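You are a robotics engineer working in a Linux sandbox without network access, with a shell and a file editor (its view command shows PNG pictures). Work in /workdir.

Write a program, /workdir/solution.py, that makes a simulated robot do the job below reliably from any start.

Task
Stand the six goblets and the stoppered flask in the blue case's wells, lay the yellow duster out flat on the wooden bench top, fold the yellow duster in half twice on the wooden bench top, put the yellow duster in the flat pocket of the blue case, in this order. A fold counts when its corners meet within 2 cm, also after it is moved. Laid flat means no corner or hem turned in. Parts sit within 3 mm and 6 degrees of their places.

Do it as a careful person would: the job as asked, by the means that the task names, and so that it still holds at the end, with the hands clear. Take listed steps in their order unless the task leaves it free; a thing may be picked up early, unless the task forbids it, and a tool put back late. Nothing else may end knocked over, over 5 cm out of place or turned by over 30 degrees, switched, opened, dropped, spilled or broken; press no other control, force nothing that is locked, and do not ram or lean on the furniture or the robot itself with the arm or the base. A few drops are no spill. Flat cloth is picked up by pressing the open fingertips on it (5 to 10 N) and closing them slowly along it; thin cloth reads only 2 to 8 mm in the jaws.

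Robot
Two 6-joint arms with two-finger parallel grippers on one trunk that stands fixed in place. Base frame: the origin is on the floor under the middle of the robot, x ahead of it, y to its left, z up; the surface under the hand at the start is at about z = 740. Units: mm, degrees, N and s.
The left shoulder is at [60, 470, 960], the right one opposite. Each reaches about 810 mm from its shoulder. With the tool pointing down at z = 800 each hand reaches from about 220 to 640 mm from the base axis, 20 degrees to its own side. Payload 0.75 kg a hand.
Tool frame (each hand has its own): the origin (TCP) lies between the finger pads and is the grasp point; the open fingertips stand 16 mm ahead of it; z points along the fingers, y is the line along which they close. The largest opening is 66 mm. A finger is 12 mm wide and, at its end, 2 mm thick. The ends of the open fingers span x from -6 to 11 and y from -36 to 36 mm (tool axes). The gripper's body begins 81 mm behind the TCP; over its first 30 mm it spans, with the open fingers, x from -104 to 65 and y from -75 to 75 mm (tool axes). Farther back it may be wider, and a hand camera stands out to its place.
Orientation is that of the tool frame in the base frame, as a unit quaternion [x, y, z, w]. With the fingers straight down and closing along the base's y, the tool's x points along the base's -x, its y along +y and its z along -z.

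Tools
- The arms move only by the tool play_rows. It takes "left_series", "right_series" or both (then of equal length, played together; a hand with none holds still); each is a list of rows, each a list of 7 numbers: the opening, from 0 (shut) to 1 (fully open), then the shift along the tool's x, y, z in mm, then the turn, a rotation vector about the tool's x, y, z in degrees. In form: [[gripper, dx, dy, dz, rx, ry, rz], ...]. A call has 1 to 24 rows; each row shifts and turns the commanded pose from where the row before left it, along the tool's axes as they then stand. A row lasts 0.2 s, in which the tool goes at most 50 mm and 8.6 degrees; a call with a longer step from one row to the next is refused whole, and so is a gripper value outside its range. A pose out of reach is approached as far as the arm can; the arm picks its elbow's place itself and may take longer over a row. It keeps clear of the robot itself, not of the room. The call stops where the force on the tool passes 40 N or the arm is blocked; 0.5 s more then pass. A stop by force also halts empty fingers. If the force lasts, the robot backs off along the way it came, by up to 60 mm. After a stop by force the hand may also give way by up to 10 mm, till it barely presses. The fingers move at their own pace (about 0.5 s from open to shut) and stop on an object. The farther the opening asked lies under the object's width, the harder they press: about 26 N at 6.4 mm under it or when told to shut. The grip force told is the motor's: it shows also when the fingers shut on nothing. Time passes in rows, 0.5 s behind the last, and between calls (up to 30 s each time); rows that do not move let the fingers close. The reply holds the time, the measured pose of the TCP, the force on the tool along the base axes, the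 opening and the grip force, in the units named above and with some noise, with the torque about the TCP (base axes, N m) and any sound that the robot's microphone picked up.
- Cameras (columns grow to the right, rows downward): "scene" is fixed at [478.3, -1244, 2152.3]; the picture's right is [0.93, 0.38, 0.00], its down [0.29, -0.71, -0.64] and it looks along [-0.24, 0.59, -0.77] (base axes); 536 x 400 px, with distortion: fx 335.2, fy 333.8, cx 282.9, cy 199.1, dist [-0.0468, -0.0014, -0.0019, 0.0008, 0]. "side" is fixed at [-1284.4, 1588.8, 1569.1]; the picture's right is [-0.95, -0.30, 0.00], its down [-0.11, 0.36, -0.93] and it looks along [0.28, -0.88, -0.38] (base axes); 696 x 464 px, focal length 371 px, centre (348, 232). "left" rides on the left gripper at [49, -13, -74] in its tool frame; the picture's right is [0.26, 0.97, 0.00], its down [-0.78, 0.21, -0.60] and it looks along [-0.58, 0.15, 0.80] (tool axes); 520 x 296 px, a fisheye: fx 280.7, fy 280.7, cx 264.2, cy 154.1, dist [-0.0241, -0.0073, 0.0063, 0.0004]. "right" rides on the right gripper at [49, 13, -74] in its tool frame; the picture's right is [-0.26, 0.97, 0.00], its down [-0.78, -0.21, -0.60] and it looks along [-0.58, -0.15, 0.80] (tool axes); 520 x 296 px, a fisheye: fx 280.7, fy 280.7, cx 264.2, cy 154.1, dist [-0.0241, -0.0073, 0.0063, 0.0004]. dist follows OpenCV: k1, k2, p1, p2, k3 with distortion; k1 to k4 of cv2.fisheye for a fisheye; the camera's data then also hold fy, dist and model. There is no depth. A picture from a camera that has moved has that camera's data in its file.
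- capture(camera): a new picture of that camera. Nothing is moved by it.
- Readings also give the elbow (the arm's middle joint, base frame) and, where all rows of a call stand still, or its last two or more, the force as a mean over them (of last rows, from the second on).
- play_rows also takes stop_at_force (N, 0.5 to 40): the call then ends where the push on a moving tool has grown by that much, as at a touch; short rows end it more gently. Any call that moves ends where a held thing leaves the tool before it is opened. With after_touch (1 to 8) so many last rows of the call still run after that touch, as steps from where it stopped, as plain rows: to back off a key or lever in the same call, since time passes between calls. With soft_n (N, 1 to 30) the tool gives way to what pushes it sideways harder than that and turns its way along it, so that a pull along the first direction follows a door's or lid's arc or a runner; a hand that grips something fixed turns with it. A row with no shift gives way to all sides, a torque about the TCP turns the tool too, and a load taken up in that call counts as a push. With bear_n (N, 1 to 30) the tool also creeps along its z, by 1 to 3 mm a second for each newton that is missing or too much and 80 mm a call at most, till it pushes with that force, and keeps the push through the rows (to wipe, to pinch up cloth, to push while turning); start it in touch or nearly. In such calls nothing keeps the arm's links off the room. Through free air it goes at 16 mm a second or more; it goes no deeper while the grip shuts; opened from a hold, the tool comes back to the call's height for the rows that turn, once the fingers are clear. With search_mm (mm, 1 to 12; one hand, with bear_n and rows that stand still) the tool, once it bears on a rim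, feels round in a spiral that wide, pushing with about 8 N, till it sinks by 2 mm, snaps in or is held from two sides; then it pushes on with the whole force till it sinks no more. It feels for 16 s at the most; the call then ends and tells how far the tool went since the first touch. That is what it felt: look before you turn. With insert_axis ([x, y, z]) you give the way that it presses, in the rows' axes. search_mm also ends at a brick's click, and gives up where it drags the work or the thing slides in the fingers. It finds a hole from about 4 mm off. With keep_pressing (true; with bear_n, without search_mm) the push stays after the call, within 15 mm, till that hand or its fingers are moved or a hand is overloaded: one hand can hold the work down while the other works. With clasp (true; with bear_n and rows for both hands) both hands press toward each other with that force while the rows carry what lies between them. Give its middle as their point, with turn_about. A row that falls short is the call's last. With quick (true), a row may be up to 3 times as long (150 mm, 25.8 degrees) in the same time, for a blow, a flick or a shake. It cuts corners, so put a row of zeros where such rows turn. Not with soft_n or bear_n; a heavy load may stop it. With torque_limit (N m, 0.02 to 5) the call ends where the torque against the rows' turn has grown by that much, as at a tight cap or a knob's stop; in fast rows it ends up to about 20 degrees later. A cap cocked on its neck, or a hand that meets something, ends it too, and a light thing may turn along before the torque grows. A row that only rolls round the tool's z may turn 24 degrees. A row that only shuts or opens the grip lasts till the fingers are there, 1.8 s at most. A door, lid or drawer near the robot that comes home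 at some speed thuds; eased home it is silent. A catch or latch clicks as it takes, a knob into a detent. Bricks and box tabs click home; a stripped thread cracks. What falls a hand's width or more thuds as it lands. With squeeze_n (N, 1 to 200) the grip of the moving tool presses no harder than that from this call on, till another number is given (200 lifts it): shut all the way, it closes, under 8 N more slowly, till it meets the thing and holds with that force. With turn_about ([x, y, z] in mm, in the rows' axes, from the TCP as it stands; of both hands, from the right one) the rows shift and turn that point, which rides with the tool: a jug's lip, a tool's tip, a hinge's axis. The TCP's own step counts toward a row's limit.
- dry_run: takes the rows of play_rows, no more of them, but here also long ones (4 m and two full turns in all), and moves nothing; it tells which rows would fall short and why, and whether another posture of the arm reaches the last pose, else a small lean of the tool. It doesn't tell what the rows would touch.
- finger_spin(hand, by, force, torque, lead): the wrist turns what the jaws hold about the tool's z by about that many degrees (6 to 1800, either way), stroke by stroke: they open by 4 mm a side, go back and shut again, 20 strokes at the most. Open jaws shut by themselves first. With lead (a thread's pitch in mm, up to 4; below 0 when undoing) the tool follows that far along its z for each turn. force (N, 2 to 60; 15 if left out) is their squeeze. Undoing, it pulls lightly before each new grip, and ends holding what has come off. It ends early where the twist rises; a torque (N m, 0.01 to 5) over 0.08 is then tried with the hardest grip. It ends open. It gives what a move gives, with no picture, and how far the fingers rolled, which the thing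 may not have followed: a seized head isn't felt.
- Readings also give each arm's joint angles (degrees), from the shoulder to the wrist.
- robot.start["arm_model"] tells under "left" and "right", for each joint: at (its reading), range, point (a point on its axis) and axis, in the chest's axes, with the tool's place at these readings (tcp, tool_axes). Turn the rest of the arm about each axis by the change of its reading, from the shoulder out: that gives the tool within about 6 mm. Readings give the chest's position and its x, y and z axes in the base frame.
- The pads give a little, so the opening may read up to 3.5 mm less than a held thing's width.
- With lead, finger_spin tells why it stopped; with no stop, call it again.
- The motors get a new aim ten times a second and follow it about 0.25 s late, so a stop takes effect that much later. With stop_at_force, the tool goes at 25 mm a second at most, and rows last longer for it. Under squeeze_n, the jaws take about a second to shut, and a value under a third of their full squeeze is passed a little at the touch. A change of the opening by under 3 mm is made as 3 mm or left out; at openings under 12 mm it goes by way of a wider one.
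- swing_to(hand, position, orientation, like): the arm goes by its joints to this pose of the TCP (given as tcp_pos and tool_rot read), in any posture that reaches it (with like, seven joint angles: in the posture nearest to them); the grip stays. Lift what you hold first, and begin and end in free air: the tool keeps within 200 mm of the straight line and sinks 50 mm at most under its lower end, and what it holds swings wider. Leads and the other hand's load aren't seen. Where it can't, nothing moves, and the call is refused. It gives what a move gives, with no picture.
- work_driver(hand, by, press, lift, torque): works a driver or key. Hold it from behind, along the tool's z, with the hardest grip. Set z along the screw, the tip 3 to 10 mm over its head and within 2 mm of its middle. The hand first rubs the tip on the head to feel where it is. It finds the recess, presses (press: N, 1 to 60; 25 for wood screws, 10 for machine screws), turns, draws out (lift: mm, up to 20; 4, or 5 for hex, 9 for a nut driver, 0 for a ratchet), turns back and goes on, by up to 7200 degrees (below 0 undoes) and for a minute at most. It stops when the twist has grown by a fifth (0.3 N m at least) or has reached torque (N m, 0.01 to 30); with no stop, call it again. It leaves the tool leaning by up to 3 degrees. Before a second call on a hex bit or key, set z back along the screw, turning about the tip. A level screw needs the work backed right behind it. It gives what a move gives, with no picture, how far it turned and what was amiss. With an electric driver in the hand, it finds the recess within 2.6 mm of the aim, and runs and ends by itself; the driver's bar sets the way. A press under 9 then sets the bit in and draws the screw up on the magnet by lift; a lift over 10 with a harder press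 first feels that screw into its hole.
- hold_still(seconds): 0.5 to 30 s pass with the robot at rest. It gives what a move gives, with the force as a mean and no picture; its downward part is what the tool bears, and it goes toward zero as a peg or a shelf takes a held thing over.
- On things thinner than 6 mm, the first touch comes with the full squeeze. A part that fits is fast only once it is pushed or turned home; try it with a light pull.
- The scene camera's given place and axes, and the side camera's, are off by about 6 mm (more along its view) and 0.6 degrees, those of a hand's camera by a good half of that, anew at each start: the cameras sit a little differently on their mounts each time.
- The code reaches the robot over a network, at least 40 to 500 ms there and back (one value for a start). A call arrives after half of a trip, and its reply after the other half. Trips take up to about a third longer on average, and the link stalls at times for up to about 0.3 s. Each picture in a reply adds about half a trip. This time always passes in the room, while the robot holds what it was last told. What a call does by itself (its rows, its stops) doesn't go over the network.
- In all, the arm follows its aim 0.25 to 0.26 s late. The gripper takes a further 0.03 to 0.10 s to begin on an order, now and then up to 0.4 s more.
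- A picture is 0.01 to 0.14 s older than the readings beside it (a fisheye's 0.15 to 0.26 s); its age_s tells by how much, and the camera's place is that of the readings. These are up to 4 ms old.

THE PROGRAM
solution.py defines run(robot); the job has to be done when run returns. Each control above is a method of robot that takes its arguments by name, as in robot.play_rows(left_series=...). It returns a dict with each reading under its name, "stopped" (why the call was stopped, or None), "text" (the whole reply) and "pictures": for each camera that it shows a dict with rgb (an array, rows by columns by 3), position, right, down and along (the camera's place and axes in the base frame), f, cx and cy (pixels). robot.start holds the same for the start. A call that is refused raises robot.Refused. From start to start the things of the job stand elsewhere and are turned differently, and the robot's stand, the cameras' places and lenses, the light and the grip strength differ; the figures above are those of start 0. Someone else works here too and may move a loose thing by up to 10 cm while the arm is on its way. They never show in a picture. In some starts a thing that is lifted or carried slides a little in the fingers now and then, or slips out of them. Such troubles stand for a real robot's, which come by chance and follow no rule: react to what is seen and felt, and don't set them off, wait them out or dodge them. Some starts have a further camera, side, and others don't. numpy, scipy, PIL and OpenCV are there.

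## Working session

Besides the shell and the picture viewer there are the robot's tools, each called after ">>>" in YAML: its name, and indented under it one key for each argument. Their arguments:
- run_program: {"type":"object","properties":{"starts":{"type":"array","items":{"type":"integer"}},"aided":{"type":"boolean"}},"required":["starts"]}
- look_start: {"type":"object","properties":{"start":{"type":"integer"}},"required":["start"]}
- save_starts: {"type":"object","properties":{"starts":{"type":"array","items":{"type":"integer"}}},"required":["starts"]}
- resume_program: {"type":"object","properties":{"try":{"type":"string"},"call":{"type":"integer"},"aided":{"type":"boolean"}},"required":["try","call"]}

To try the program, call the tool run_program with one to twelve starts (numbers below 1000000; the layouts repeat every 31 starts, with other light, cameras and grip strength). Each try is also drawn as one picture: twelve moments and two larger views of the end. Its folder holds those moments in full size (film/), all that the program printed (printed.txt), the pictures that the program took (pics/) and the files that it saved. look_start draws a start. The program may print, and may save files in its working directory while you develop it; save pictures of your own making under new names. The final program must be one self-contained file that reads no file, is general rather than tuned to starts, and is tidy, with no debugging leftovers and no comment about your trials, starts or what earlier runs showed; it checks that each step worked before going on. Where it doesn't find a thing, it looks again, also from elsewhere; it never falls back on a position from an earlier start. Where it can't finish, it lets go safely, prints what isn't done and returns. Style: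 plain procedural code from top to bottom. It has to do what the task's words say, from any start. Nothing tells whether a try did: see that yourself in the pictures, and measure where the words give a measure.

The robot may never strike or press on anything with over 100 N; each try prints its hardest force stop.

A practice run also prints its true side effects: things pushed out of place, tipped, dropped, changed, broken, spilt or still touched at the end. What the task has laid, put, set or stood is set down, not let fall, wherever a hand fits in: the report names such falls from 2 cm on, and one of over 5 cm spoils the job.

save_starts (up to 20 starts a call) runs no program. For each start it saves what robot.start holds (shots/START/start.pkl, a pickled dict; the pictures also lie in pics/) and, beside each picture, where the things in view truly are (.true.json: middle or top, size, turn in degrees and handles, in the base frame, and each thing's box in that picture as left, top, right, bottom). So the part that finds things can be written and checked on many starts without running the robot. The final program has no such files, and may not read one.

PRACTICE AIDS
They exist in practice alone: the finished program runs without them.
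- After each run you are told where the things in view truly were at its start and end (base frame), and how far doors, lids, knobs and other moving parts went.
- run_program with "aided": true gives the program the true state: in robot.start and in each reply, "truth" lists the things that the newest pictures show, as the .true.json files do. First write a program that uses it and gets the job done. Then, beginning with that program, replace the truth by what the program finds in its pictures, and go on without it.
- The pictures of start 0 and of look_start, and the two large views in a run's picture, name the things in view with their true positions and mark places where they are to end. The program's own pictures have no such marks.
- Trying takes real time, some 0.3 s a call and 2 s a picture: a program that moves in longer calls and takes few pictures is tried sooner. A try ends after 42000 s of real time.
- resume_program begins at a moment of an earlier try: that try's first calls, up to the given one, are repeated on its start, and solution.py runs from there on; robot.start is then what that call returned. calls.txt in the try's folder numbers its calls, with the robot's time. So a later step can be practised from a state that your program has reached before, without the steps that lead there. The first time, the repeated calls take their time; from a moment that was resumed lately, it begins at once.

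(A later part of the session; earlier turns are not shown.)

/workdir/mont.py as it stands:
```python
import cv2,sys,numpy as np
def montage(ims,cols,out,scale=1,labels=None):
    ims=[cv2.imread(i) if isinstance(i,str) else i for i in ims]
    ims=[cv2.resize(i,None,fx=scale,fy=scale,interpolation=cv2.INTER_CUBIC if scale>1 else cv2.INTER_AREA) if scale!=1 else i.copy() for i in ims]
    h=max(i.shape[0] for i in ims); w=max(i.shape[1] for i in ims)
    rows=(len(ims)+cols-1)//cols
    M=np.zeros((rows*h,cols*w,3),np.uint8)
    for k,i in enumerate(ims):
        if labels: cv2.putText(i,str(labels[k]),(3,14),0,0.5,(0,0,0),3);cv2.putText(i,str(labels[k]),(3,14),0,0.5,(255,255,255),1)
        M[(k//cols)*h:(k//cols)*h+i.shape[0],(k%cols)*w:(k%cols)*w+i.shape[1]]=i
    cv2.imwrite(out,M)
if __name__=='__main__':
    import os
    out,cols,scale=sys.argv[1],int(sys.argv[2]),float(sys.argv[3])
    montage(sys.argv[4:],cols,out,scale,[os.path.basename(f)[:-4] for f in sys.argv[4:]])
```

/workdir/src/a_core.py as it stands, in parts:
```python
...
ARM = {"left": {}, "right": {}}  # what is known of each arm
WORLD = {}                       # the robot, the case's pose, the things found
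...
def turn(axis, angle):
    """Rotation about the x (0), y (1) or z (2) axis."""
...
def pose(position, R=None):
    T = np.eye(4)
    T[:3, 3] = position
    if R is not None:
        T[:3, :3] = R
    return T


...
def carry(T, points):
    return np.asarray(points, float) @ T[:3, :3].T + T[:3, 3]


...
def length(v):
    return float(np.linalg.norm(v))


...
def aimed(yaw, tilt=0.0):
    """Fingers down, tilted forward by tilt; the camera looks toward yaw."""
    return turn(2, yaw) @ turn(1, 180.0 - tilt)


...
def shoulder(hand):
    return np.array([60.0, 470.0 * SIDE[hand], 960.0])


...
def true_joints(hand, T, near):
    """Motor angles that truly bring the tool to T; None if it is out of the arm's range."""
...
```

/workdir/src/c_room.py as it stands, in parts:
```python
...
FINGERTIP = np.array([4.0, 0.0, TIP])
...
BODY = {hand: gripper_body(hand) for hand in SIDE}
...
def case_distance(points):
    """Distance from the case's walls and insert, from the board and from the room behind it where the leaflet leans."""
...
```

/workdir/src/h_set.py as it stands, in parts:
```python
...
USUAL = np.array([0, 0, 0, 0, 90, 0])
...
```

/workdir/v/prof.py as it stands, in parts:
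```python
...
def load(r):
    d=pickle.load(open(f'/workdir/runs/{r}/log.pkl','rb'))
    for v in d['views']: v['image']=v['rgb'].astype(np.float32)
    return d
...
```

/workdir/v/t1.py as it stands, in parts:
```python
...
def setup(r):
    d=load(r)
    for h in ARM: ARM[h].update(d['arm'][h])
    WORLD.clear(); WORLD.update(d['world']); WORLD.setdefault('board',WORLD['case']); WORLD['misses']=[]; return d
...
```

```bash
cd /workdir && cat src/f_fold.py src/t_lib.py src/t_air3.py
```

```text
# ---------------------------------------------------------------- folding

HALF_LAYING = np.array([(0, 134), (24, 112), (60, 84), (104, 46), (130, 16), (144, 6)])


def fold_line(frame):
    """The middles of the right and the left hem."""
    return (frame[0] + frame[1]) / 2, (frame[2] + frame[3]) / 2


def right_pinch(spot, along):
    for off in (0, -8, 8, -16, 16):
        T = pinch_pose("right", spot, along + off)
        if T is not None:
            return T
    return None


def place_for_folding():
    """Where the middle of the right hem is to lie, and the fold's heading, for the right hand to pinch it."""
    for x in range(410, 290, -10):
        along = np.interp(x, (320, 390), (68, 88))
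        for y in board_side() + np.array([55, 62, 70]):
            spots = np.array([x, y]) + [(0, 0), (5, 0), (0, 4), (0, -4)]
            if all(right_pinch(spot, along) is not None for spot in spots):
                return spots[0] - 12 * toward(along)[:2], along
    raise GiveUp("the right hand cannot reach the duster beside the case")


def slide_for_folding(frame):
    right, left = fold_line(frame)
    goal, along = place_for_folding()
    dev_print("goal", goal.round(), along)  #DEV
    slide(frame, goal + length(left - right) / 2 * toward(along)[:2] - frame.mean(0), along - heading(left - right))


def first_fold(frame):
    """Pinch the middles of the two side hems, lift till both halves hang together and lay them down."""
    right, left = fold_line(frame)
    across = unit(left - right)
    poses = {"right": right_pinch(right + 12 * across, heading(across)),
             "left": pinch_pose("left", left - 12 * across, heading(across) - 180)}
    if any(T is None for T in poses.values()):
        return False
    park("left")
    for hand, T in poses.items():
        if not pinch(hand, T):
            let_go([h for h in ARM if ARM[h]["grip"] == 0])
            return False
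    dev_mark("pinched"); dev_scene(); dev_report("pinched")  #DEV
    span, yaws = length(tip_of("left") - tip_of("right")), {"right": 90, "left": -90}
    together({hand: raised(hand, tool(hand), 150) for hand in ARM}, speed=14)
    dev_scene(); dev_report("hanging")  #DEV
    sweep([(440, 165)], span, yaws)
    play({hand: still_rows(hand, 3) for hand in ARM})
    dev_mark("fold1up"); dev_scene(); dev_report("hanging")  #DEV
    sweep([(440 - ahead, height) for ahead, height in HALF_LAYING], span, yaws, speed=14)
    dev_scene(); dev_report("laid")  #DEV
    let_go(list(ARM))
    return True


def lay_down(start, way, yaw, level=BENCH, stations=None):
    """Lay what hangs from the left hand on a level, its lower end at `start`, drawing it along `way`."""
    poses = [tips_at("left", start + ahead * way, height + level - BENCH, yaw) for ahead, height in
             [(0, 170)] + list(HALF_LAYING if stations is None else stations)]
    move("left", poses[0], speed=16, rest=4)
    dev_scene(); dev_report("hanging")  #DEV
    trace("left", [T for a, b in zip(poses, poses[1:]) for T in line(a, b, 14)])
    dev_scene(); dev_report("laid")  #DEV
    let_go(["left"])


def second_fold(frame):
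    """Pinch the strip in its middle, lift it till both ends hang together and lay it down."""
    middle, along = frame.mean(0), unit(frame[2] + frame[3] - frame[0] - frame[1])
    yaw = nearest_yaw("left", middle, heading(along) - 90)
    if not pinch("left", pinch_pose("left", middle, yaw)):
        return let_go(["left"])
    dev_scene(); dev_report("pinched")  #DEV
    move("left", raised("left", tool("left"), 150), speed=14)
    dev_mark("fold2up"); dev_scene(); dev_report("hanging")  #DEV
    lay_down(np.array([400.0, board_side() + 120]), np.array([0.0, 1.0]), 0)


def dev_begin(robot):
    if not dev_resume(robot):
        wake_up(robot)
        park("left"); calibrate("right"); park("right"); calibrate("left")
        anchor("left"); dev_mark("cal")


def show_corner(c):
    return "%s q%.2f" % (c["tip"].round(), cornerness(c))


BENT_BACK = np.array([0, 0, 0, 0, -40, 0])


def swing(hand, T, near=None, **options):
    q = true_joints(hand, T, ARM[hand]["q"] if near is None else near)
    if q is None:
        raise GiveUp("swing out of reach")
    why = follow({hand: joint_line(hand, q)}, rest=2, **options)
    dev_print("swing", hand, q.round(), ARM[hand]["q"].round(), "miss", gap(tool(hand), T).round(1))


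def truth_now(tag):
    dev_scene(); dev_report(tag)
    return dev_cloth()
ROLL = 0


def both(goals, nears={}, **options):
    qs = {h: true_joints(h, T, nears.get(h, ARM[h]["q"])) for h, T in goals.items()}
    n = max(len(joint_line(h, q)) for h, q in qs.items())
    follow({h: list(np.linspace(ARM[h]["q"], q, n + 1)[1:]) for h, q in qs.items()}, **options)


def lowest(tag):
    c = truth_now(tag)
    return c[c[:, 2].argmin()]


def held(a, u, height, span, least=25, yaw=None, right_height=None):
    return {"right": leaning("right", a, right_height or height, bearing("right", a), least),
            "left": leaning("left", a + span * u, height, heading(-u) if yaw is None else yaw)}


def at_tip(P, R):
    return pose(P + 17 * UP + 7 * R[:, 2] - R @ FINGERTIP, R)


def main(robot):
    dev_begin(robot)
    shape = survey(np.array([500.0, 320.0])); dev_report("heap")
    depth = cv2.distanceTransform(shape["patch"].astype(np.uint8), cv2.DIST_L2, 5)
    spot = map_points(np.unravel_index(depth.argmax(), depth.shape))
    pinch("left", pinch_pose("left", spot, bearing("left", spot)))
    H = np.array([340.0, 170.0])
    go("left", raised("left", tool("left"), 280))
    go("left", tips_at("left", H, 560, bearing("left", H)), rest=6)
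    P = lowest("hung")
    go("left", tips_at("left", tip_of("left")[:2] + H - P[:2], tip_of("left")[2] - BENCH + 1065 - P[2], bearing("left", H)), rest=6)
    P = lowest("hung"); yaw = bearing("right", P); R = aimed(yaw, 135)
    set_grip("right", FULL)
    swing("right", pose([330, -200, 1000], aimed(45, 10)))
    for dy in (-45, 45):
        swing("right", pose(P - 130 * toward(yaw) + dy * toward(yaw + 90) + 0 * UP, aimed(yaw, 75)), BENT_BACK); snap("right")
    swing("right", shifted(at_tip(P, R), -60 * R[:, 2]), BENT_BACK)
    P = lowest("hung")
    move("right", at_tip(P, R), speed=15, rest=2)
    set_grip("right", 0); dev_print("width", ARM["right"]["width"]); dev_mark("air1")
    A = tip_of("right")
    go("left", tips_at("left", A[:2] + 170 * toward(yaw)[:2], A[2] + 60 - BENCH, bearing("left", H)))
    both({"right": pose(A + 50 * UP, aimed(yaw, 85) @ turn(2, ROLL / 2)), "left": tips_at("left", A[:2] + 150 * toward(yaw)[:2], A[2] - 30 - BENCH, bearing("left", H))})
    T = leaning("right", H, 455, yaw); T = T @ pose([0, 0, 0], turn(2, ROLL))
    both({"right": T, "left": tips_at("left", H + 90 * toward(yaw)[:2], 1020 - BENCH, bearing("left", H) - 30)})
    set_grip("left", FULL)
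    go("left", pose([330, 420, 1000], aimed(-90)), rest=6); dev_mark("corner1")
    P = lowest("corner1"); R = aimed(-100, 85)
    for dy in (-45, 45):
        swing("left", pose(P + 50 * UP - 130 * R[:, 2] + dy * R[:, 1], aimed(-100, 65)), np.array([0, 0, 0, 70, 90, -90])); snap("left")
    swing("left", shifted(at_tip(P, R), -60 * R[:, 2]))
    P = lowest("corner1")
    move("left", at_tip(P, R), speed=15, rest=2)
    set_grip("left", 0); dev_print("width", ARM["left"]["width"]); dev_mark("air2")
    u = toward(80)[:2]; v = toward(-10)[:2]; a = np.array([245.0, board_side() + 85])
    mid = {"right": pose([310, H[1] - 10, 1130], aimed(yaw, 70) @ turn(2, ROLL / 2)), "left": pose([350, H[1] + 150, 930], aimed(-100, 45))}
    both(mid, {"right": np.array([0, 0, 0, 0, 10, ROLL / 2])})
    both(held(a, u, 240, 320), {"right": np.array([0, 0, 0, 0, 30, 0])})
    both(held(a, u, 240, 345), rest=4); truth_now("diagonal"); dev_mark("diagonal")
    for ahead, height in [(0, 190), (30, 160), (66, 132), (120, 85), (165, 40), (195, 6)]:
        together(held(a + ahead * v, u, height, 345, right_height=max(height, 50)), speed=20)
    truth_now("laid"); let_go(["left"])
    shape = survey(np.array([330.0, 330.0])); dev_report("triangle"); anchor("left"); dev_mark("triangle")
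    apex = shape["outline"][np.argmin(shape["outline"] @ v + 1000 * shape["doubtful"])]
    pinch("left", pinch_pose("left", apex + 36 * v, heading(v))); truth_now("pinched"); dev_mark("pinched")
    u = np.array([0.0, 1.0])
    together(held(np.array([360, board_side() + 55]), u, 150, 200, yaw=-35))
    together(held(np.array([340, board_side() + 55]), u, 320, 215, yaw=-60))
    span = stretch() - 6; truth_now("hanging")
    for x, h in [(540, 300)] + [(540 - ahead, height) for ahead, height in LAYING]:
        together(held(np.array([x, board_side() + np.interp(x, (300, 550), (55, 42))]), u, h, span, yaw=-55), speed=20)
    truth_now("laid"); let_go(list(ARM)); park("right")
    shape = survey(np.array([420.0, 280.0])); dev_report("flat"); anchor("left"); dev_mark("flat")
```

```bash
cd /workdir; ls -d runs/02[4-9]* runs/030*; cat up.py | head -30; grep -h "corner1\|hung" runs/028*/log.txt | grep -v MARK | cut -c1-220
```

```text
runs/024_start5
runs/025_start0
runs/025_start5
runs/026_start5
runs/027_start5
runs/028_start0
runs/028_start5
runs/029_start5
runs/030_start5
import pickle,numpy as np,cv2,sys
from mont import montage
# up.py RUN cols scale [ids] : views turned upright (+ maps) -> v/a.png
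L=pickle.load(open('/workdir/runs/%s/log.pkl'%sys.argv[1],'rb')); V=L['views']; S=L.get('shown') or {}
if len(sys.argv)>4: V=[V[int(i)] for i in sys.argv[4].split(',')]
ims=[];lab=[]
for v in V:
    ims.append(v['rgb'][::-1,::-1,::-1].copy()); lab.append(str(v['id'])+v['hand'][0]+' c%d'%v['call'])
    if v['id'] in S: ims.append(cv2.resize(S[v['id']][:,:,::-1],(296,296),interpolation=cv2.INTER_AREA)); lab.append('map')
montage(ims,int(sys.argv[2]),'/workdir/v/a.png',float(sys.argv[3]),lab)
[40 66s] hung open 0.13 top 1324.0 corners [[354.0, 168.0, 1049.0], [359.0, 151.0, 1061.0], [383.0, 181.0, 1232.0], [317.0, 144.0, 1168.0]] sides [21, 175, 99, 127] {}
[42 68s] hung open 0.13 top 1342.0 corners [[328.0, 166.0, 1065.0], [339.0, 148.0, 1080.0], [368.0, 185.0, 1250.0], [303.0, 144.0, 1186.0]] sides [26, 177, 100, 126] {}
[50 83s] hung open 0.13 top 1342.0 corners [[331.0, 166.0, 1066.0], [339.0, 147.0, 1081.0], [367.0, 185.0, 1250.0], [303.0, 145.0, 1187.0]] sides [26, 176, 99, 126] {}
[58 99s] corner1 open 0.14 top 1220.0 corners [[327.0, 147.0, 1200.0], [331.0, 154.0, 1213.0], [272.0, 116.0, 978.0], [332.0, 119.0, 980.0]] sides [15, 245, 60, 222] {}
[64 106s] corner1 open 0.13 top 1221.0 corners [[327.0, 147.0, 1200.0], [332.0, 154.0, 1213.0], [266.0, 119.0, 980.0], [324.0, 125.0, 981.0]] sides [16, 245, 58, 220] {}
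[44 68s] hung open 0.14 top 1319.0 corners [[328.0, 163.0, 1057.0], [356.0, 222.0, 1083.0], [343.0, 132.0, 1215.0], [339.0, 127.0, 1156.0]] sides [70, 160, 59, 106] {}
[46 70s] hung open 0.14 top 1328.0 corners [[321.0, 159.0, 1064.0], [373.0, 216.0, 1088.0], [350.0, 140.0, 1224.0], [344.0, 137.0, 1165.0]] sides [81, 158, 59, 106] {}
[54 85s] hung open 0.14 top 1328.0 corners [[324.0, 160.0, 1064.0], [373.0, 220.0, 1089.0], [349.0, 141.0, 1225.0], [343.0, 137.0, 1166.0]] sides [81, 159, 59, 106] {}
[62 100s] corner1 open 0.1 top 1217.0 corners [[332.0, 150.0, 1209.0], [296.0, 185.0, 974.0], [320.0, 233.0, 850.0], [311.0, 146.0, 965.0]] sides [240, 135, 145, 245] {}
[68 108s] corner1 open 0.1 top 1217.0 corners [[332.0, 150.0, 1209.0], [300.0, 187.0, 973.0], [324.0, 235.0, 850.0], [315.0, 145.0, 964.0]] sides [241, 134, 146, 246] {}
```

```bash
cd /workdir; python3 - <<'EOF'
import pickle
for r in ('027_start5','028_start5'):
    L=pickle.load(open('/workdir/runs/%s/log.pkl'%r,'rb'))
    print(r,[(v['id'],v['hand'][0],v['call']) for v in L['views'] if v['call']>30 or r[:3]=='027'])
EOF
python3 up.py 028_start5 3 1.0 | tail -1
```

```text
027_start5 [(0, 'r', 52), (1, 'r', 54), (2, 'r', 57), (3, 'l', 66), (4, 'l', 69), (5, 'l', 76), (6, 'r', 77), (7, 'l', 90), (8, 'l', 92)]
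028_start5 [(13, 'l', 32), (14, 'l', 34), (15, 'r', 50), (16, 'r', 52), (17, 'l', 64), (18, 'l', 66), (19, 'l', 85), (20, 'l', 87), (21, 'l', 117), (22, 'l', 119)]
```

View /workdir/v/a.png

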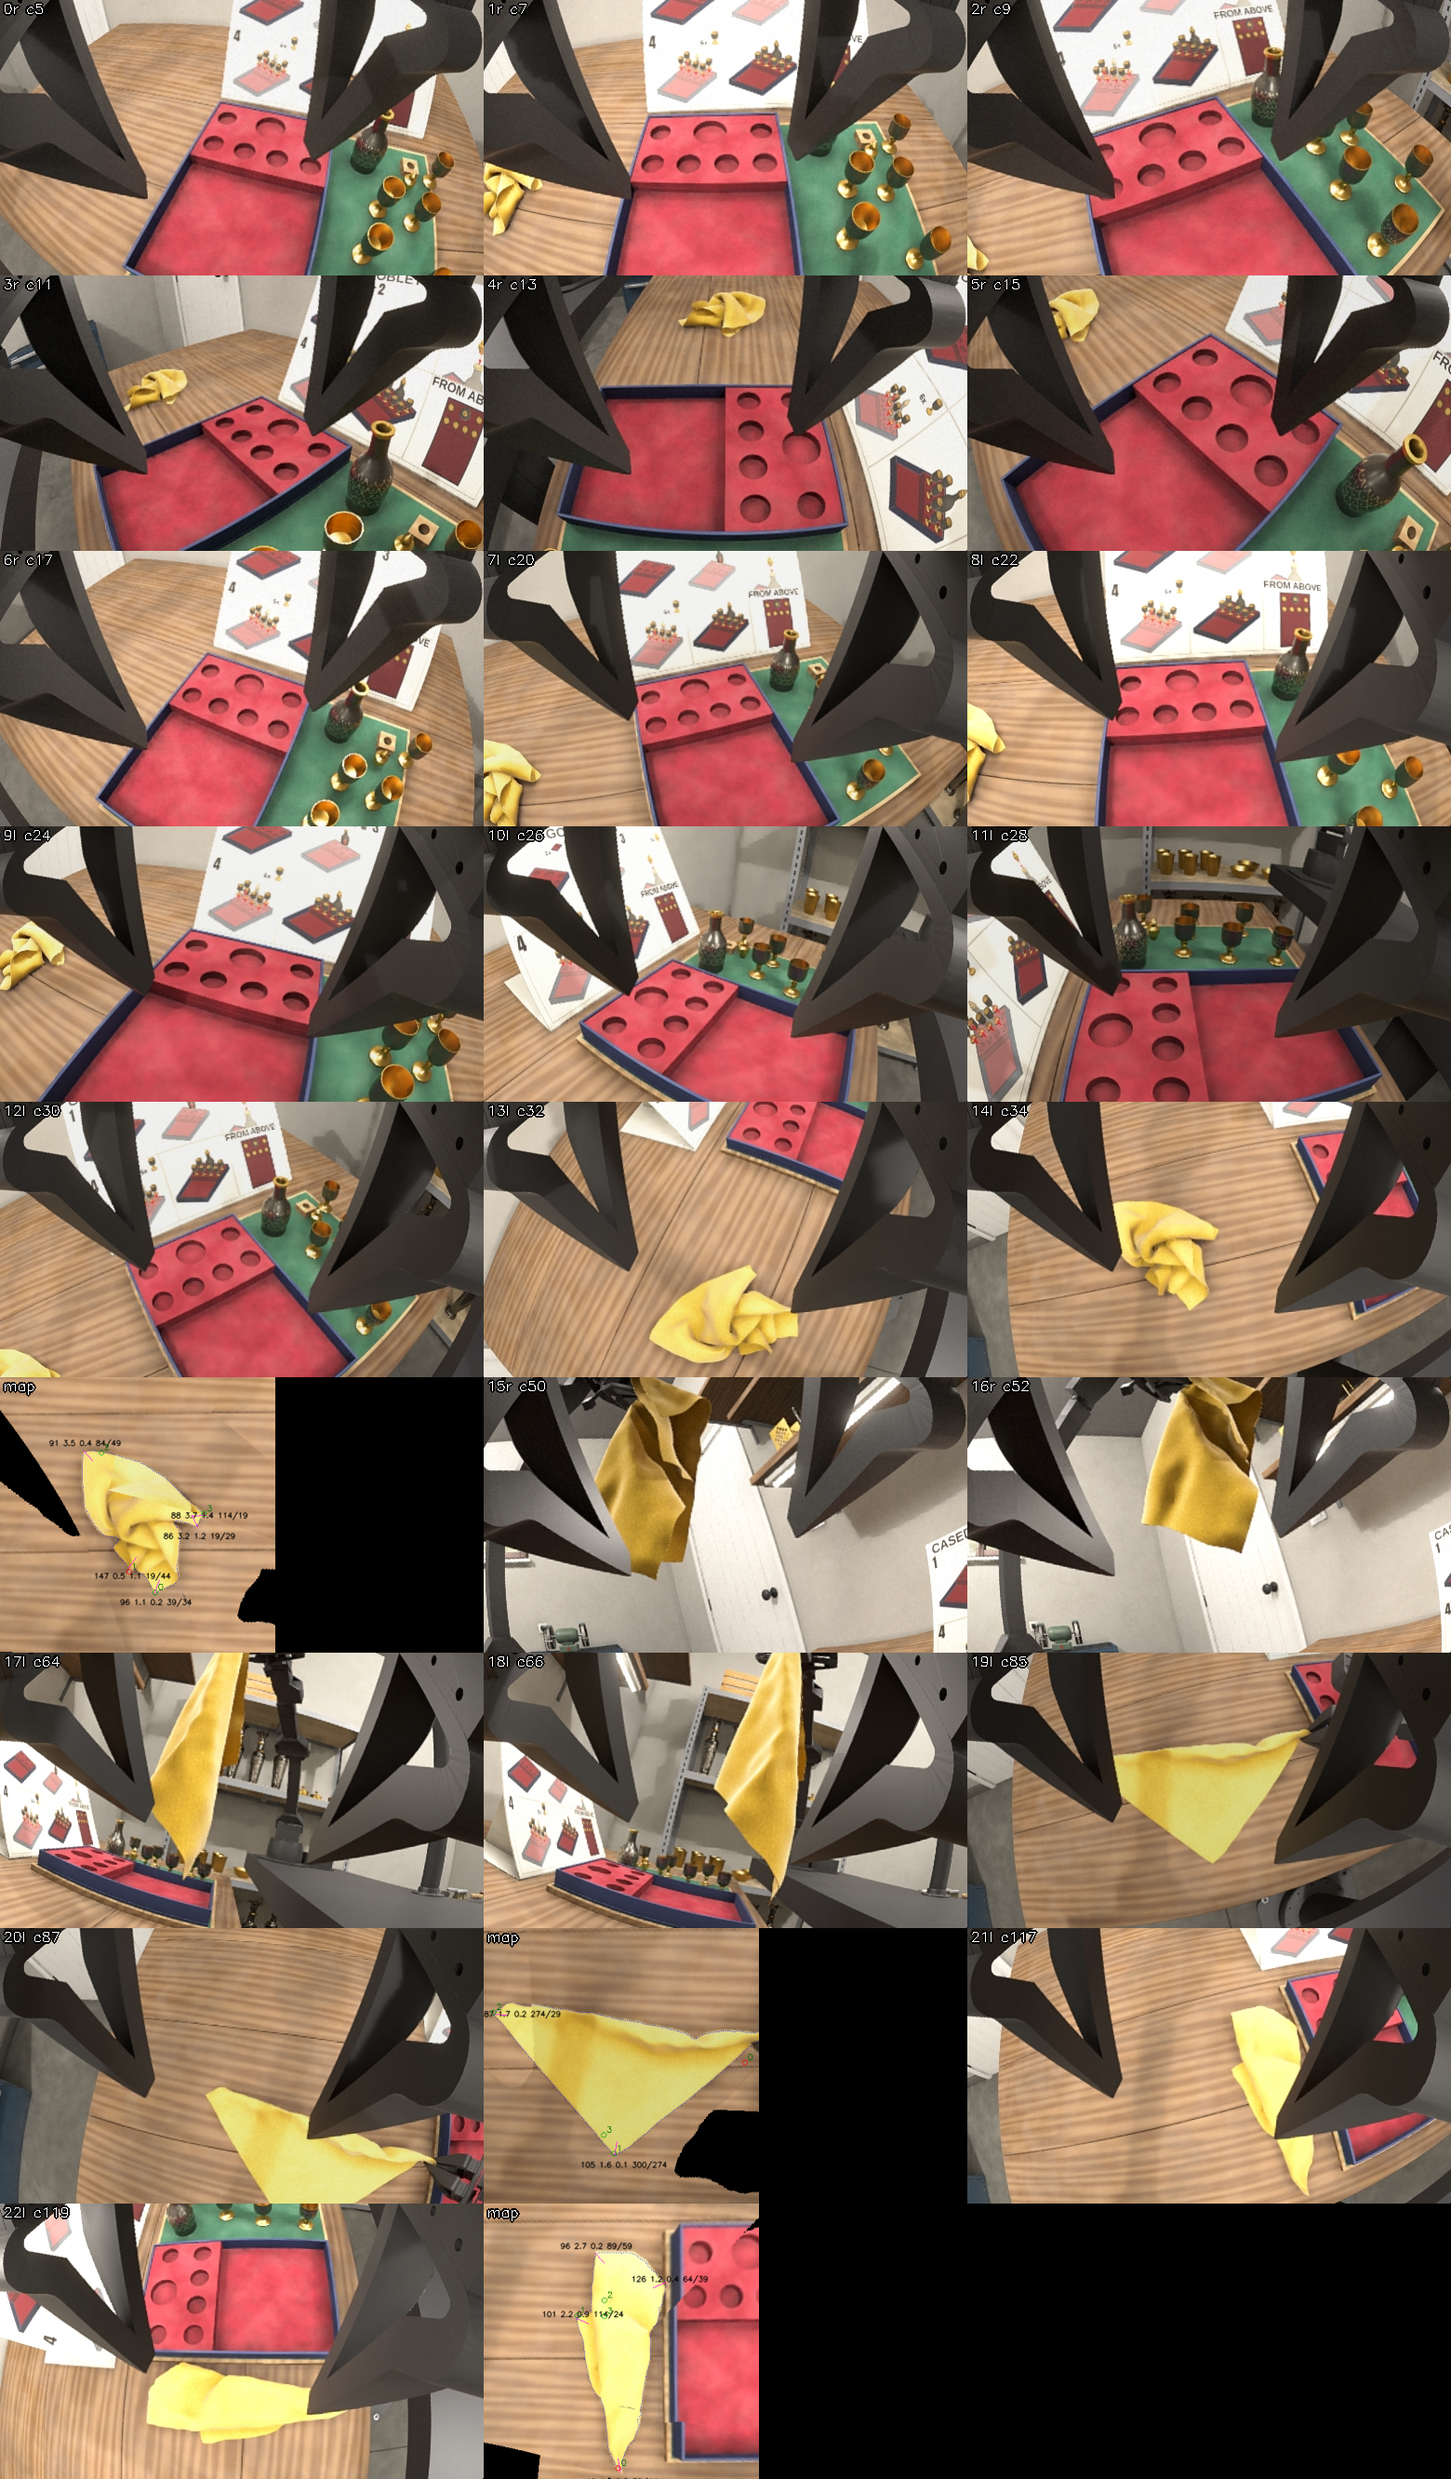

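```bash
cd /workdir; grep -h -A2 "pinch left" runs/028_start5/log.txt runs/029_start5/log.txt runs/024_start5/log.txt | cut -c1-230; echo; cut -c1-200 runs/030_start5/log.txt | head -40; cat src/t_roll.py
```

```text
[38 54s] pinch left [497. 377. 744.] yaw -12 tilt 0 down [ 1.7  0.7 -3.   0.  -0.1 -0.2] [-3.7  1.3 10. ]
[39 59s]  shut [ 3.2 -0.5 -2.5  0.2 -0.4  0. ] width 1.8
[44 68s] hung open 0.14 top 1319.0 corners [[328.0, 163.0, 1057.0], [356.0, 222.0, 1083.0], [343.0, 132.0, 1215.0], [339.0, 127.0, 1156.0]] sides [70, 160, 59, 106] {}
--
[91 143s] pinch left [332. 316. 744.] yaw -11 tilt 0 down [-0.4  0.3 -1.3 -0.2 -0.1 -0.5] [-0.2 -0.2 10.1]
[92 148s]  shut [ 0.3  0.7 -1.  -0.2 -0.1 -0.5] width 0.0
[95 150s] pinched open 0.52 top 812.0 corners [[430.0, 133.0, 809.0], [292.0, 312.0, 741.0], [484.0, 500.0, 741.0], [320.0, 326.0, 741.0]] sides [236, 269, 239, 232] {}
--
[91 142s] pinch left [359. 324. 744.] yaw -10 tilt 0 down [-2.   0.1 -1.4  0.   0.4 -0.5] [-3.   1.1 10.4]
[92 152s]  shut [ 0.2 -1.1 -1.4 -0.4 -0.2 -0.1] width 0.0
[95 154s] pinched open 0.51 top 812.0 corners [[430.0, 133.0, 809.0], [295.0, 308.0, 741.0], [471.0, 501.0, 741.0], [319.0, 326.0, 741.0]] sides [231, 262, 232, 233] {}
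--
[239 434s] pinch left [354. 266. 744.] yaw 0 tilt 0 down [-1.6 -0.1 -1.6 -0.2  0.1  0.1] [-0.7 -0.1 10.6]
[240 448s]  shut [-0.5  0.5 -1.5 -0.1 -0.1  0. ] width 8.8
[243 450s] pinched open 0.47 top 771.0 corners [[436.0, 145.0, 746.0], [391.0, 137.0, 741.0], [407.0, 405.0, 746.0], [406.0, 373.0, 744.0]] sides [46, 269, 32, 230] {}

[188 341s] F 6 roll 0 got -0.34 -0.89 z 2.60 f 9.69 tq [0.22, 0.31, 0.04] w 15.9 moved y [  3. -16.]
[197 357s] F 6 roll -0.7 got 0.91 0.44 z 2.64 f 10.09 tq [-0.09, 0.29, -0.05] w 14.4 moved y [  6. -15.]
[206 370s] F 6 roll 0.7 got -1.14 -1.04 z 2.89 f 10.7 tq [0.46, 0.32, -0.07] w 15.9 moved y [-1. -9.]
[215 382s] F 6 roll -1.5 got 1.22 1.21 z 2.67 f 10.37 tq [-0.03, 0.19, -0.05] w 15.0 moved y [ 8. -6.]
[224 394s] F 6 roll 1.5 got -1.59 -1.70 z 2.79 f 11.71 tq [0.55, 0.34, -0.07] w 16.4 moved y [ 10. -10.]
[233 406s] F 6 roll -3 got 2.78 3.01 z 3.17 f 10.78 tq [-0.13, 0.33, -0.02] w 13.8 moved y [8. 0.]
[242 419s] F 6 roll 3 got -3.04 -3.16 z 3.29 f 11.94 tq [0.49, 0.29, -0.06] w 16.2 moved y [  5. -12.]
[251 431s] F 12 roll -1.5 got 1.43 0.97 z 2.84 f 15.88 tq [-0.16, 0.35, -0.15] w 13.8 moved y [  6. -11.]
[260 443s] F 12 roll 1.5 got -1.82 -1.94 z 2.73 f 15.74 tq [0.55, 0.24, -0.07] w 14.6 moved y [  0. -13.]
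[269 455s] F 12 roll -3 got 2.67 2.44 z 3.27 f 14.87 tq [-0.21, 0.28, -0.01] w 15.5 moved y [ 11. -10.]
[278 468s] F 12 roll 3 got -3.52 -3.53 z 3.49 f 15.61 tq [0.49, 0.29, -0.05] w 14.6 moved y [  0. -13.]
[278 468s] real time 255


def main(robot):
    dev_begin(robot)
    hand = "left"
    for force, opening, rolls in ((6, 36, (0, -0.7, 0.7, -1.5, 1.5, -3, 3)), (12, 36, (-1.5, 1.5, -3, 3))):
        for roll in rolls:
            dev_scene(); c = dev_cloth()
            spot = (c[1] + c[2])[:2] / 2 + [35, 0]
            T = pinch_pose(hand, spot, 0)
            T = pose(carry(T, FINGERTIP) - (T[:3, :3] @ turn(0, roll)) @ FINGERTIP, T[:3, :3] @ turn(0, roll))
            go(hand, raised(hand, T, 25), grip=opening); move(hand, T, speed=14)
            press = dict(bear_n=force, insert_axis=(T[:3, :3].T @ -UP).tolist())
            r = take_readings(robot.play_rows(left_series=still_rows(hand, 8), **press))
            t0 = tool(hand); z = tip_of(hand)[2]
            take_readings(robot.play_rows(left_series=[[w / FULL, 0.05 * (-1) ** k, 0, 0, 0, 0, 0] for k, w in enumerate((32, 28, 24, 20, 16, 16))], **press))
            w = ARM[hand]["width"]; t1 = tool(hand)
            dev_scene(); d = dev_cloth() - c
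            take_readings(robot.play_rows(left_series=[[w / FULL, 0.05 * (-1) ** k, 0, 0, 0, 0, 0] for k, w in enumerate((20, 24, 28, 32, 36, 36))], **press))
            ARM[hand].update(command=chain(hand, ARM[hand]["q"])[0], anchored=False)
            move(hand, raised(hand, T, 25), speed=12); anchor(hand)
            dev_print("F", force, "roll", roll, "got %.2f %.2f" % (np.degrees(t0[2, 1]), np.degrees(t1[2, 1])), "z %.2f" % (z - BENCH), "f", r["left_mean force"][2], "tq", r["left_torque"], "w", w, "moved y", d[1:3, 1].round())
```

```bash
cd /workdir; python3 - <<'EOF'
import pickle
for r,a,b in (('029_start5',87,96),('028_start5',87,96),('024_start5',235,260)):
    L=pickle.load(open('/workdir/runs/%s/log.pkl'%r,'rb')); last=None
    print(r)
    for n,name,k,text,truth in L['calls']:
        t=[x for x in truth or [] if x['name']=='yellow duster']
        if a<=n<=b and t and t[0]['own_corners']!=last:
            last=t[0]['own_corners']; print(' ',n,name,list(k),[[int(v) for v in c] for c in last],t[0]['top_z'])
print([x for x in L['calls'] if x[0]==240][0][3][:900])
EOF
cut -c1-200 runs/024_start5/log.txt | head -20
```

```text
029_start5
  88 play_rows [] [[433, 130, 812], [303, 321, 741], [509, 495, 741], [330, 336, 741]] 815.0
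  89 play_rows [] [[433, 130, 811], [303, 321, 741], [509, 495, 741], [330, 336, 741]] 814.0
  91 play_rows ['bear_n', 'insert_axis'] [[433, 130, 811], [304, 321, 741], [509, 495, 741], [331, 335, 741]] 814.0
  92 play_rows ['bear_n', 'insert_axis'] [[433, 130, 809], [309, 319, 743], [476, 498, 741], [328, 329, 741]] 812.0
  93 play_rows [] [[433, 130, 809], [299, 306, 741], [477, 498, 741], [324, 324, 741]] 812.0
  96 play_rows [] [[357, 139, 912], [281, 281, 741], [504, 423, 741], [310, 292, 741]] 914.0
028_start5
  87 capture ['camera'] [[433, 130, 812], [303, 321, 741], [509, 495, 741], [330, 336, 741]] 815.0
  89 play_rows [] [[433, 130, 811], [303, 321, 741], [509, 495, 741], [330, 336, 741]] 814.0
  90 play_rows [] [[433, 130, 811], [303, 321, 741], [509, 495, 741], [330, 336, 740]] 814.0
  91 play_rows ['bear_n', 'insert_axis'] [[433, 130, 811], [304, 321, 741], [509, 495, 741], [330, 336, 740]] 814.0
  92 play_rows ['bear_n', 'insert_axis'] [[433, 130, 810], [302, 310, 741], [490, 497, 741], [327, 324, 740]] 813.0
  93 play_rows [] [[433, 130, 810], [296, 310, 741], [490, 497, 741], [325, 324, 741]] 813.0
  94 swing_to ['hand', 'position', 'orientation', 'like'] [[433, 130, 809], [296, 310, 741], [490, 497, 741], [325, 324, 741]] 812.0
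  96 play_rows [] [[357, 139, 913], [279, 284, 741], [509, 423, 741], [311, 291, 741]] 914.0
024_start5
  236 play_rows [] [[410, 116, 747], [389, 136, 745], [412, 406, 744], [403, 380, 742]] 763.0
  240 play_rows ['bear_n', 'insert_axis'] [[431, 144, 748], [395, 139, 746], [412, 402, 747], [411, 370, 746]] 767.0
  241 play_rows [] [[439, 143, 746], [394, 135, 741], [412, 403, 745], [411, 371, 743]] 771.0
  242 swing_to ['hand', 'position', 'orientation', 'like'] [[439, 143, 746], [394, 135, 741], [412, 403, 746], [411, 371, 744]] 771.0
  244 play_rows [] [[444, 309, 801], [396, 136, 743], [411, 403, 748], [409, 252, 787]] 920.0
  245 capture ['camera'] [[441, 313, 801], [396, 136, 743], [410, 403, 748], [409, 254, 786]] 920.0
  246 play_rows [] [[444, 310, 802], [396, 136, 743], [411, 403, 748], [410, 253, 787]] 922.0
  248 play_rows [] [[444, 310, 803], [396, 136, 742], [411, 403, 747], [411, 253, 788]] 922.0
  250 play_rows [] [[445, 310, 804], [396, 136, 742], [411, 403, 747], [411, 253, 789]] 923.0
  251 play_rows [] [[477, 246, 790], [396, 135, 746], [443, 378, 741], [432, 194, 781]] 917.0
  252 capture ['camera'] [[479, 247, 791], [396, 135, 746], [443, 378, 741], [436, 194, 782]] 917.0
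  253 play_rows [] [[484, 260, 741], [397, 147, 753], [437, 380, 754], [453, 241, 743]] 782.0
  255 play_rows [] [[484, 260, 742], [395, 147, 752], [435, 385, 750], [453, 240, 742]] 782.0
  256 play_rows [] [[484, 261, 742], [395, 147, 752], [436, 385, 750], [453, 240, 742]] 783.0
clock: 448.0
left_tcp_pos: [364.3, 268.6, 758.7]
left_tool_rot: [-0.029, 0.999, -0.01, -0.011]
left_contact_force: [-1.4, 0.9, 10.9]
left_torque: [0.05, 0.11, -0.02]
left_grip_width: 8.8
left_finger_force: 12.4
left_joint angles: [32.6, 26.9, 0.0, 116.8, 2.7, 36.7, 33.7]
left_elbow: [218.8, 368.0, 1199.9]
right_tcp_pos: [298.0, -431.9, 1014.5]
right_tool_rot: [0.034, 0.999, -0.006, 0.01]
right_contact_force: [2.2, 0.9, -1.4]
right_torque: [0.08, -0.06, -0.02]
right_grip_width: 23.7
right_finger_force: 0.1
right_joint angles: [9.8, -22.3, 0.0, 121.1, -0.8, 80.2, 13.8]
right_elbow: [2.0, -480.2, 1260.1]
left joints allow a turn about the tool's z of: [210.0, -140.0]
chest position: [-0.2, -0.1, 960.1]
chest axes: [[1.0, 0.0, 0.0001], [0.0, 1.0, 0.0001], [-0.0001, -0.0001, 1.0]]
[239 434s] pinch left [354. 266. 744.] yaw 0 tilt 0 down [-1.6 -0.1 -1.6 -0.2  0.1  0.1] [-0.7 -0.1 10.6]
[240 448s]  shut [-0.5  0.5 -1.5 -0.1 -0.1  0. ] width 8.8
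[243 450s] pinched open 0.47 top 771.0 corners [[436.0, 145.0, 746.0], [391.0, 137.0, 741.0], [407.0, 405.0, 746.0], [406.0, 373.0, 744.0]] sides [46, 269, 32, 230] {}
[244 453s] MARK fold2up call 244
[245 453s] hanging open 0.22 top 920.0 corners [[437.0, 315.0, 801.0], [393.0, 138.0, 743.0], [405.0, 405.0, 748.0], [405.0, 256.0, 786.0]] sides [192, 267, 154, 69] {}
[252 466s] hanging open 0.22 top 917.0 corners [[475.0, 250.0, 791.0], [393.0, 137.0, 746.0], [438.0, 380.0, 741.0], [432.0, 196.0, 782.0]] sides [146, 248, 189, 69] {}
[254 471s] laid open 0.32 top 782.0 corners [[480.0, 263.0, 741.0], [394.0, 149.0, 753.0], [432.0, 382.0, 754.0], [449.0, 244.0, 743.0]] sides [143, 236, 140, 36] {}
[260 479s] map view 3 n 3 area 24703.0 open 0.33
[260 479s] fold2 open 0.33 top 783.0 corners [[480.0, 264.0, 742.0], [392.0, 149.0, 752.0], [431.0, 387.0, 750.0], [449.0, 243.0, 742.0]] sides [145, 242, 146, 37] {}
[260 479s] frame [[379.0, 143.0], [518.0, 283.0], [408.0, 388.0], [323.0, 306.0]]
[260 479s] MARK fold2 call 260
[276 506s] real time 163
```

```bash
cd /workdir
cd v; cat > r1.py <<'EOF'
from t1 import *
d=setup('039_start4')
for h in ARM: ARM[h]['errors']=np.zeros(22)
WORLD['rods']=[]
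def edge(tip,slope,h,yaw=90): 
    R=turn(1,slope-90)@aimed(yaw,h*np.sign(yaw)); return pose(np.array(tip,float)-R@FINGERTIP,R)
for by in (-110,-210):
  WORLD['case']=WORLD['board']=pose([445,by+93,0]); bs=by+200
  for y in (bs+30,bs+60,bs+100):
    for h in (20,35,50):
        T=edge((238,y,743),45,h); q=true_joints('right',T,USUAL)
        P=carry(T,BODY['right']); low=P[P[:,0]>235][:,2].min()
        print('R',by,y,h,None if q is None else q.round(),'case %.0f low %.0f'%(case_distance(P).min(),low), (T[:3,3]-200*T[:3,2]).round())
for y in (200,290,340,390):
  for h in (-20,0,20,35):
    out=[]
    for yaw in (90,-90):
        T=edge((238,y,743),45,h,yaw); 
        for near in (USUAL,np.array([0,0,0,0,-50,0])):
            q=true_joints('left',T,near); out.append(None if q is None else q.round().astype(int).tolist())
    print('L',y,h,round(length(T[:3,3]-200*T[:3,2]-shoulder('left'))),out[0],out[2],'|',out[1] if out[1]!=out[0] else '',out[3] if out[3]!=out[2] else '')
EOF
python3 r1.py
```

```text
R -110 120 20 [ 86.  57.  71. -66.  45.  35.] case 88 low 853 [ 94.  50. 887.]
R -110 120 35 [  84.   52.   86. -100.   31.   67.] case 71 low 833 [111.  -1. 870.]
R -110 120 50 [ 80.  52.  95.  34. -34. -72.] case 49 low 802 [138. -43. 843.]
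R -110 150 20 [ 86.  63.  58. -60.  48.  26.] case 89 low 853 [ 94.  80. 887.]
R -110 150 35 [ 84.  57.  77. -91.  31.  56.] case 71 low 833 [111.  29. 870.]
R -110 150 50 [ 80.  55.  87.  40. -30. -79.] case 49 low 802 [138. -13. 843.]
R -110 190 20 None case 94 low 853 [ 94. 120. 887.]
R -110 190 35 [ 85.  63.  61. -77.  32.  40.] case 71 low 833 [111.  69. 870.]
R -110 190 50 [ 81.  61.  74.  52. -25. -91.] case 49 low 802 [138.  27. 843.]
R -210 20 20 [ 85.  44. 102. -85.  40.  60.] case 88 low 853 [ 94. -50. 887.]
R -210 20 35 [  82.   42.  113. -125.   37.   95.] case 71 low 833 [ 111. -101.  870.]
R -210 20 50 [ 77.  45. 119.  21. -48. -59.] case 49 low 802 [ 138. -143.  843.]
R -210 50 20 [ 86.  47.  93. -79.  40.  52.] case 89 low 853 [ 94. -20. 887.]
R -210 50 35 [  83.   45.  105. -118.   35.   87.] case 71 low 833 [111. -71. 870.]
R -210 50 50 [ 78.  46. 113.  24. -43. -62.] case 49 low 802 [ 138. -113.  843.]
R -210 90 20 [ 86.  53.  81. -72.  42.  42.] case 94 low 853 [ 94.  20. 887.]
R -210 90 35 [  83.   49.   95. -109.   32.   77.] case 71 low 833 [111. -31. 870.]
R -210 90 50 [ 79.  49. 103.  29. -38. -67.] case 49 low 802 [138. -73. 843.]
L 200 -20 215 [80, 31, 151, -129, 50, -69] [80, 31, 150, -127, 49, 109] | [80, 31, 151, 51, -50, 111] [80, 31, 150, 53, -49, -71]
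L 200 0 283 [85, 30, 137, -83, 45, -107] [85, 31, 136, -82, 45, 71] | [85, 30, 137, 97, -45, 73] [85, 31, 136, 98, -45, -109]
L 200 20 357 [84, 37, 121, -54, 59, -133] [84, 38, 119, -54, 60, 46] | [84, 37, 121, 126, -59, 47] [84, 38, 119, 126, -60, -134]
L 200 35 412 [83, 44, 108, -42, 74, -143] [82, 45, 106, -43, 74, 36] | [83, 44, 108, 138, -74, 37] [82, 45, 106, 137, -74, -144]
L 290 -20 136 [71, 38, 166, -146, 68, -53] [73, 36, 165, -144, 65, 126] | [71, 38, 166, 34, -68, 127] [73, 36, 165, 36, -65, -54]
L 290 0 197 [82, 28, 155, -102, 46, -85] [82, 28, 153, -100, 45, 92] | [82, 28, 155, 78, -46, 95] [82, 28, 153, 80, -45, -88]
L 290 20 271 [82, 32, 140, -64, 52, -119] [82, 32, 138, -63, 52, 60] | [82, 32, 140, 116, -52, 61] [82, 32, 138, 117, -52, -120]
L 290 35 326 [80, 38, 128, -48, 63, -133] [80, 39, 126, -48, 64, 46] | [80, 38, 128, 132, -63, 47] [80, 39, 126, 132, -64, -134]
L 340 -20 100 None None |  
L 340 0 151 [79, 31, 164, -115, 50, -70] [79, 31, 163, -112, 49, 107] | [79, 31, 164, 65, -50, 110] [79, 31, 163, 68, -49, -73]
L 340 20 223 [80, 31, 150, -73, 48, -108] [80, 31, 148, -72, 49, 70] | [80, 31, 150, 107, -48, 72] [80, 31, 148, 108, -49, -110]
L 340 35 279 [78, 36, 138, -54, 58, -126] [78, 37, 136, -54, 58, 53] | [78, 36, 138, 126, -58, 54] [78, 37, 136, 126, -58, -127]
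L 390 -20 80 None None |  
L 390 0 109 [72, 40, 172, -130, 61, -55] [73, 38, 171, -128, 59, 123] | [72, 40, 172, 50, -61, 125] [73, 38, 171, 52, -59, -57]
L 390 20 178 [77, 32, 159, -85, 47, -94] [77, 32, 157, -84, 47, 84] | [77, 32, 159, 95, -47, 86] [77, 32, 157, 96, -47, -96]
L 390 35 234 [76, 36, 148, -62, 53, -117] [75, 36, 146, -61, 54, 63] | [76, 36, 148, 118, -53, 63] [75, 36, 146, 119, -54, -117]
```

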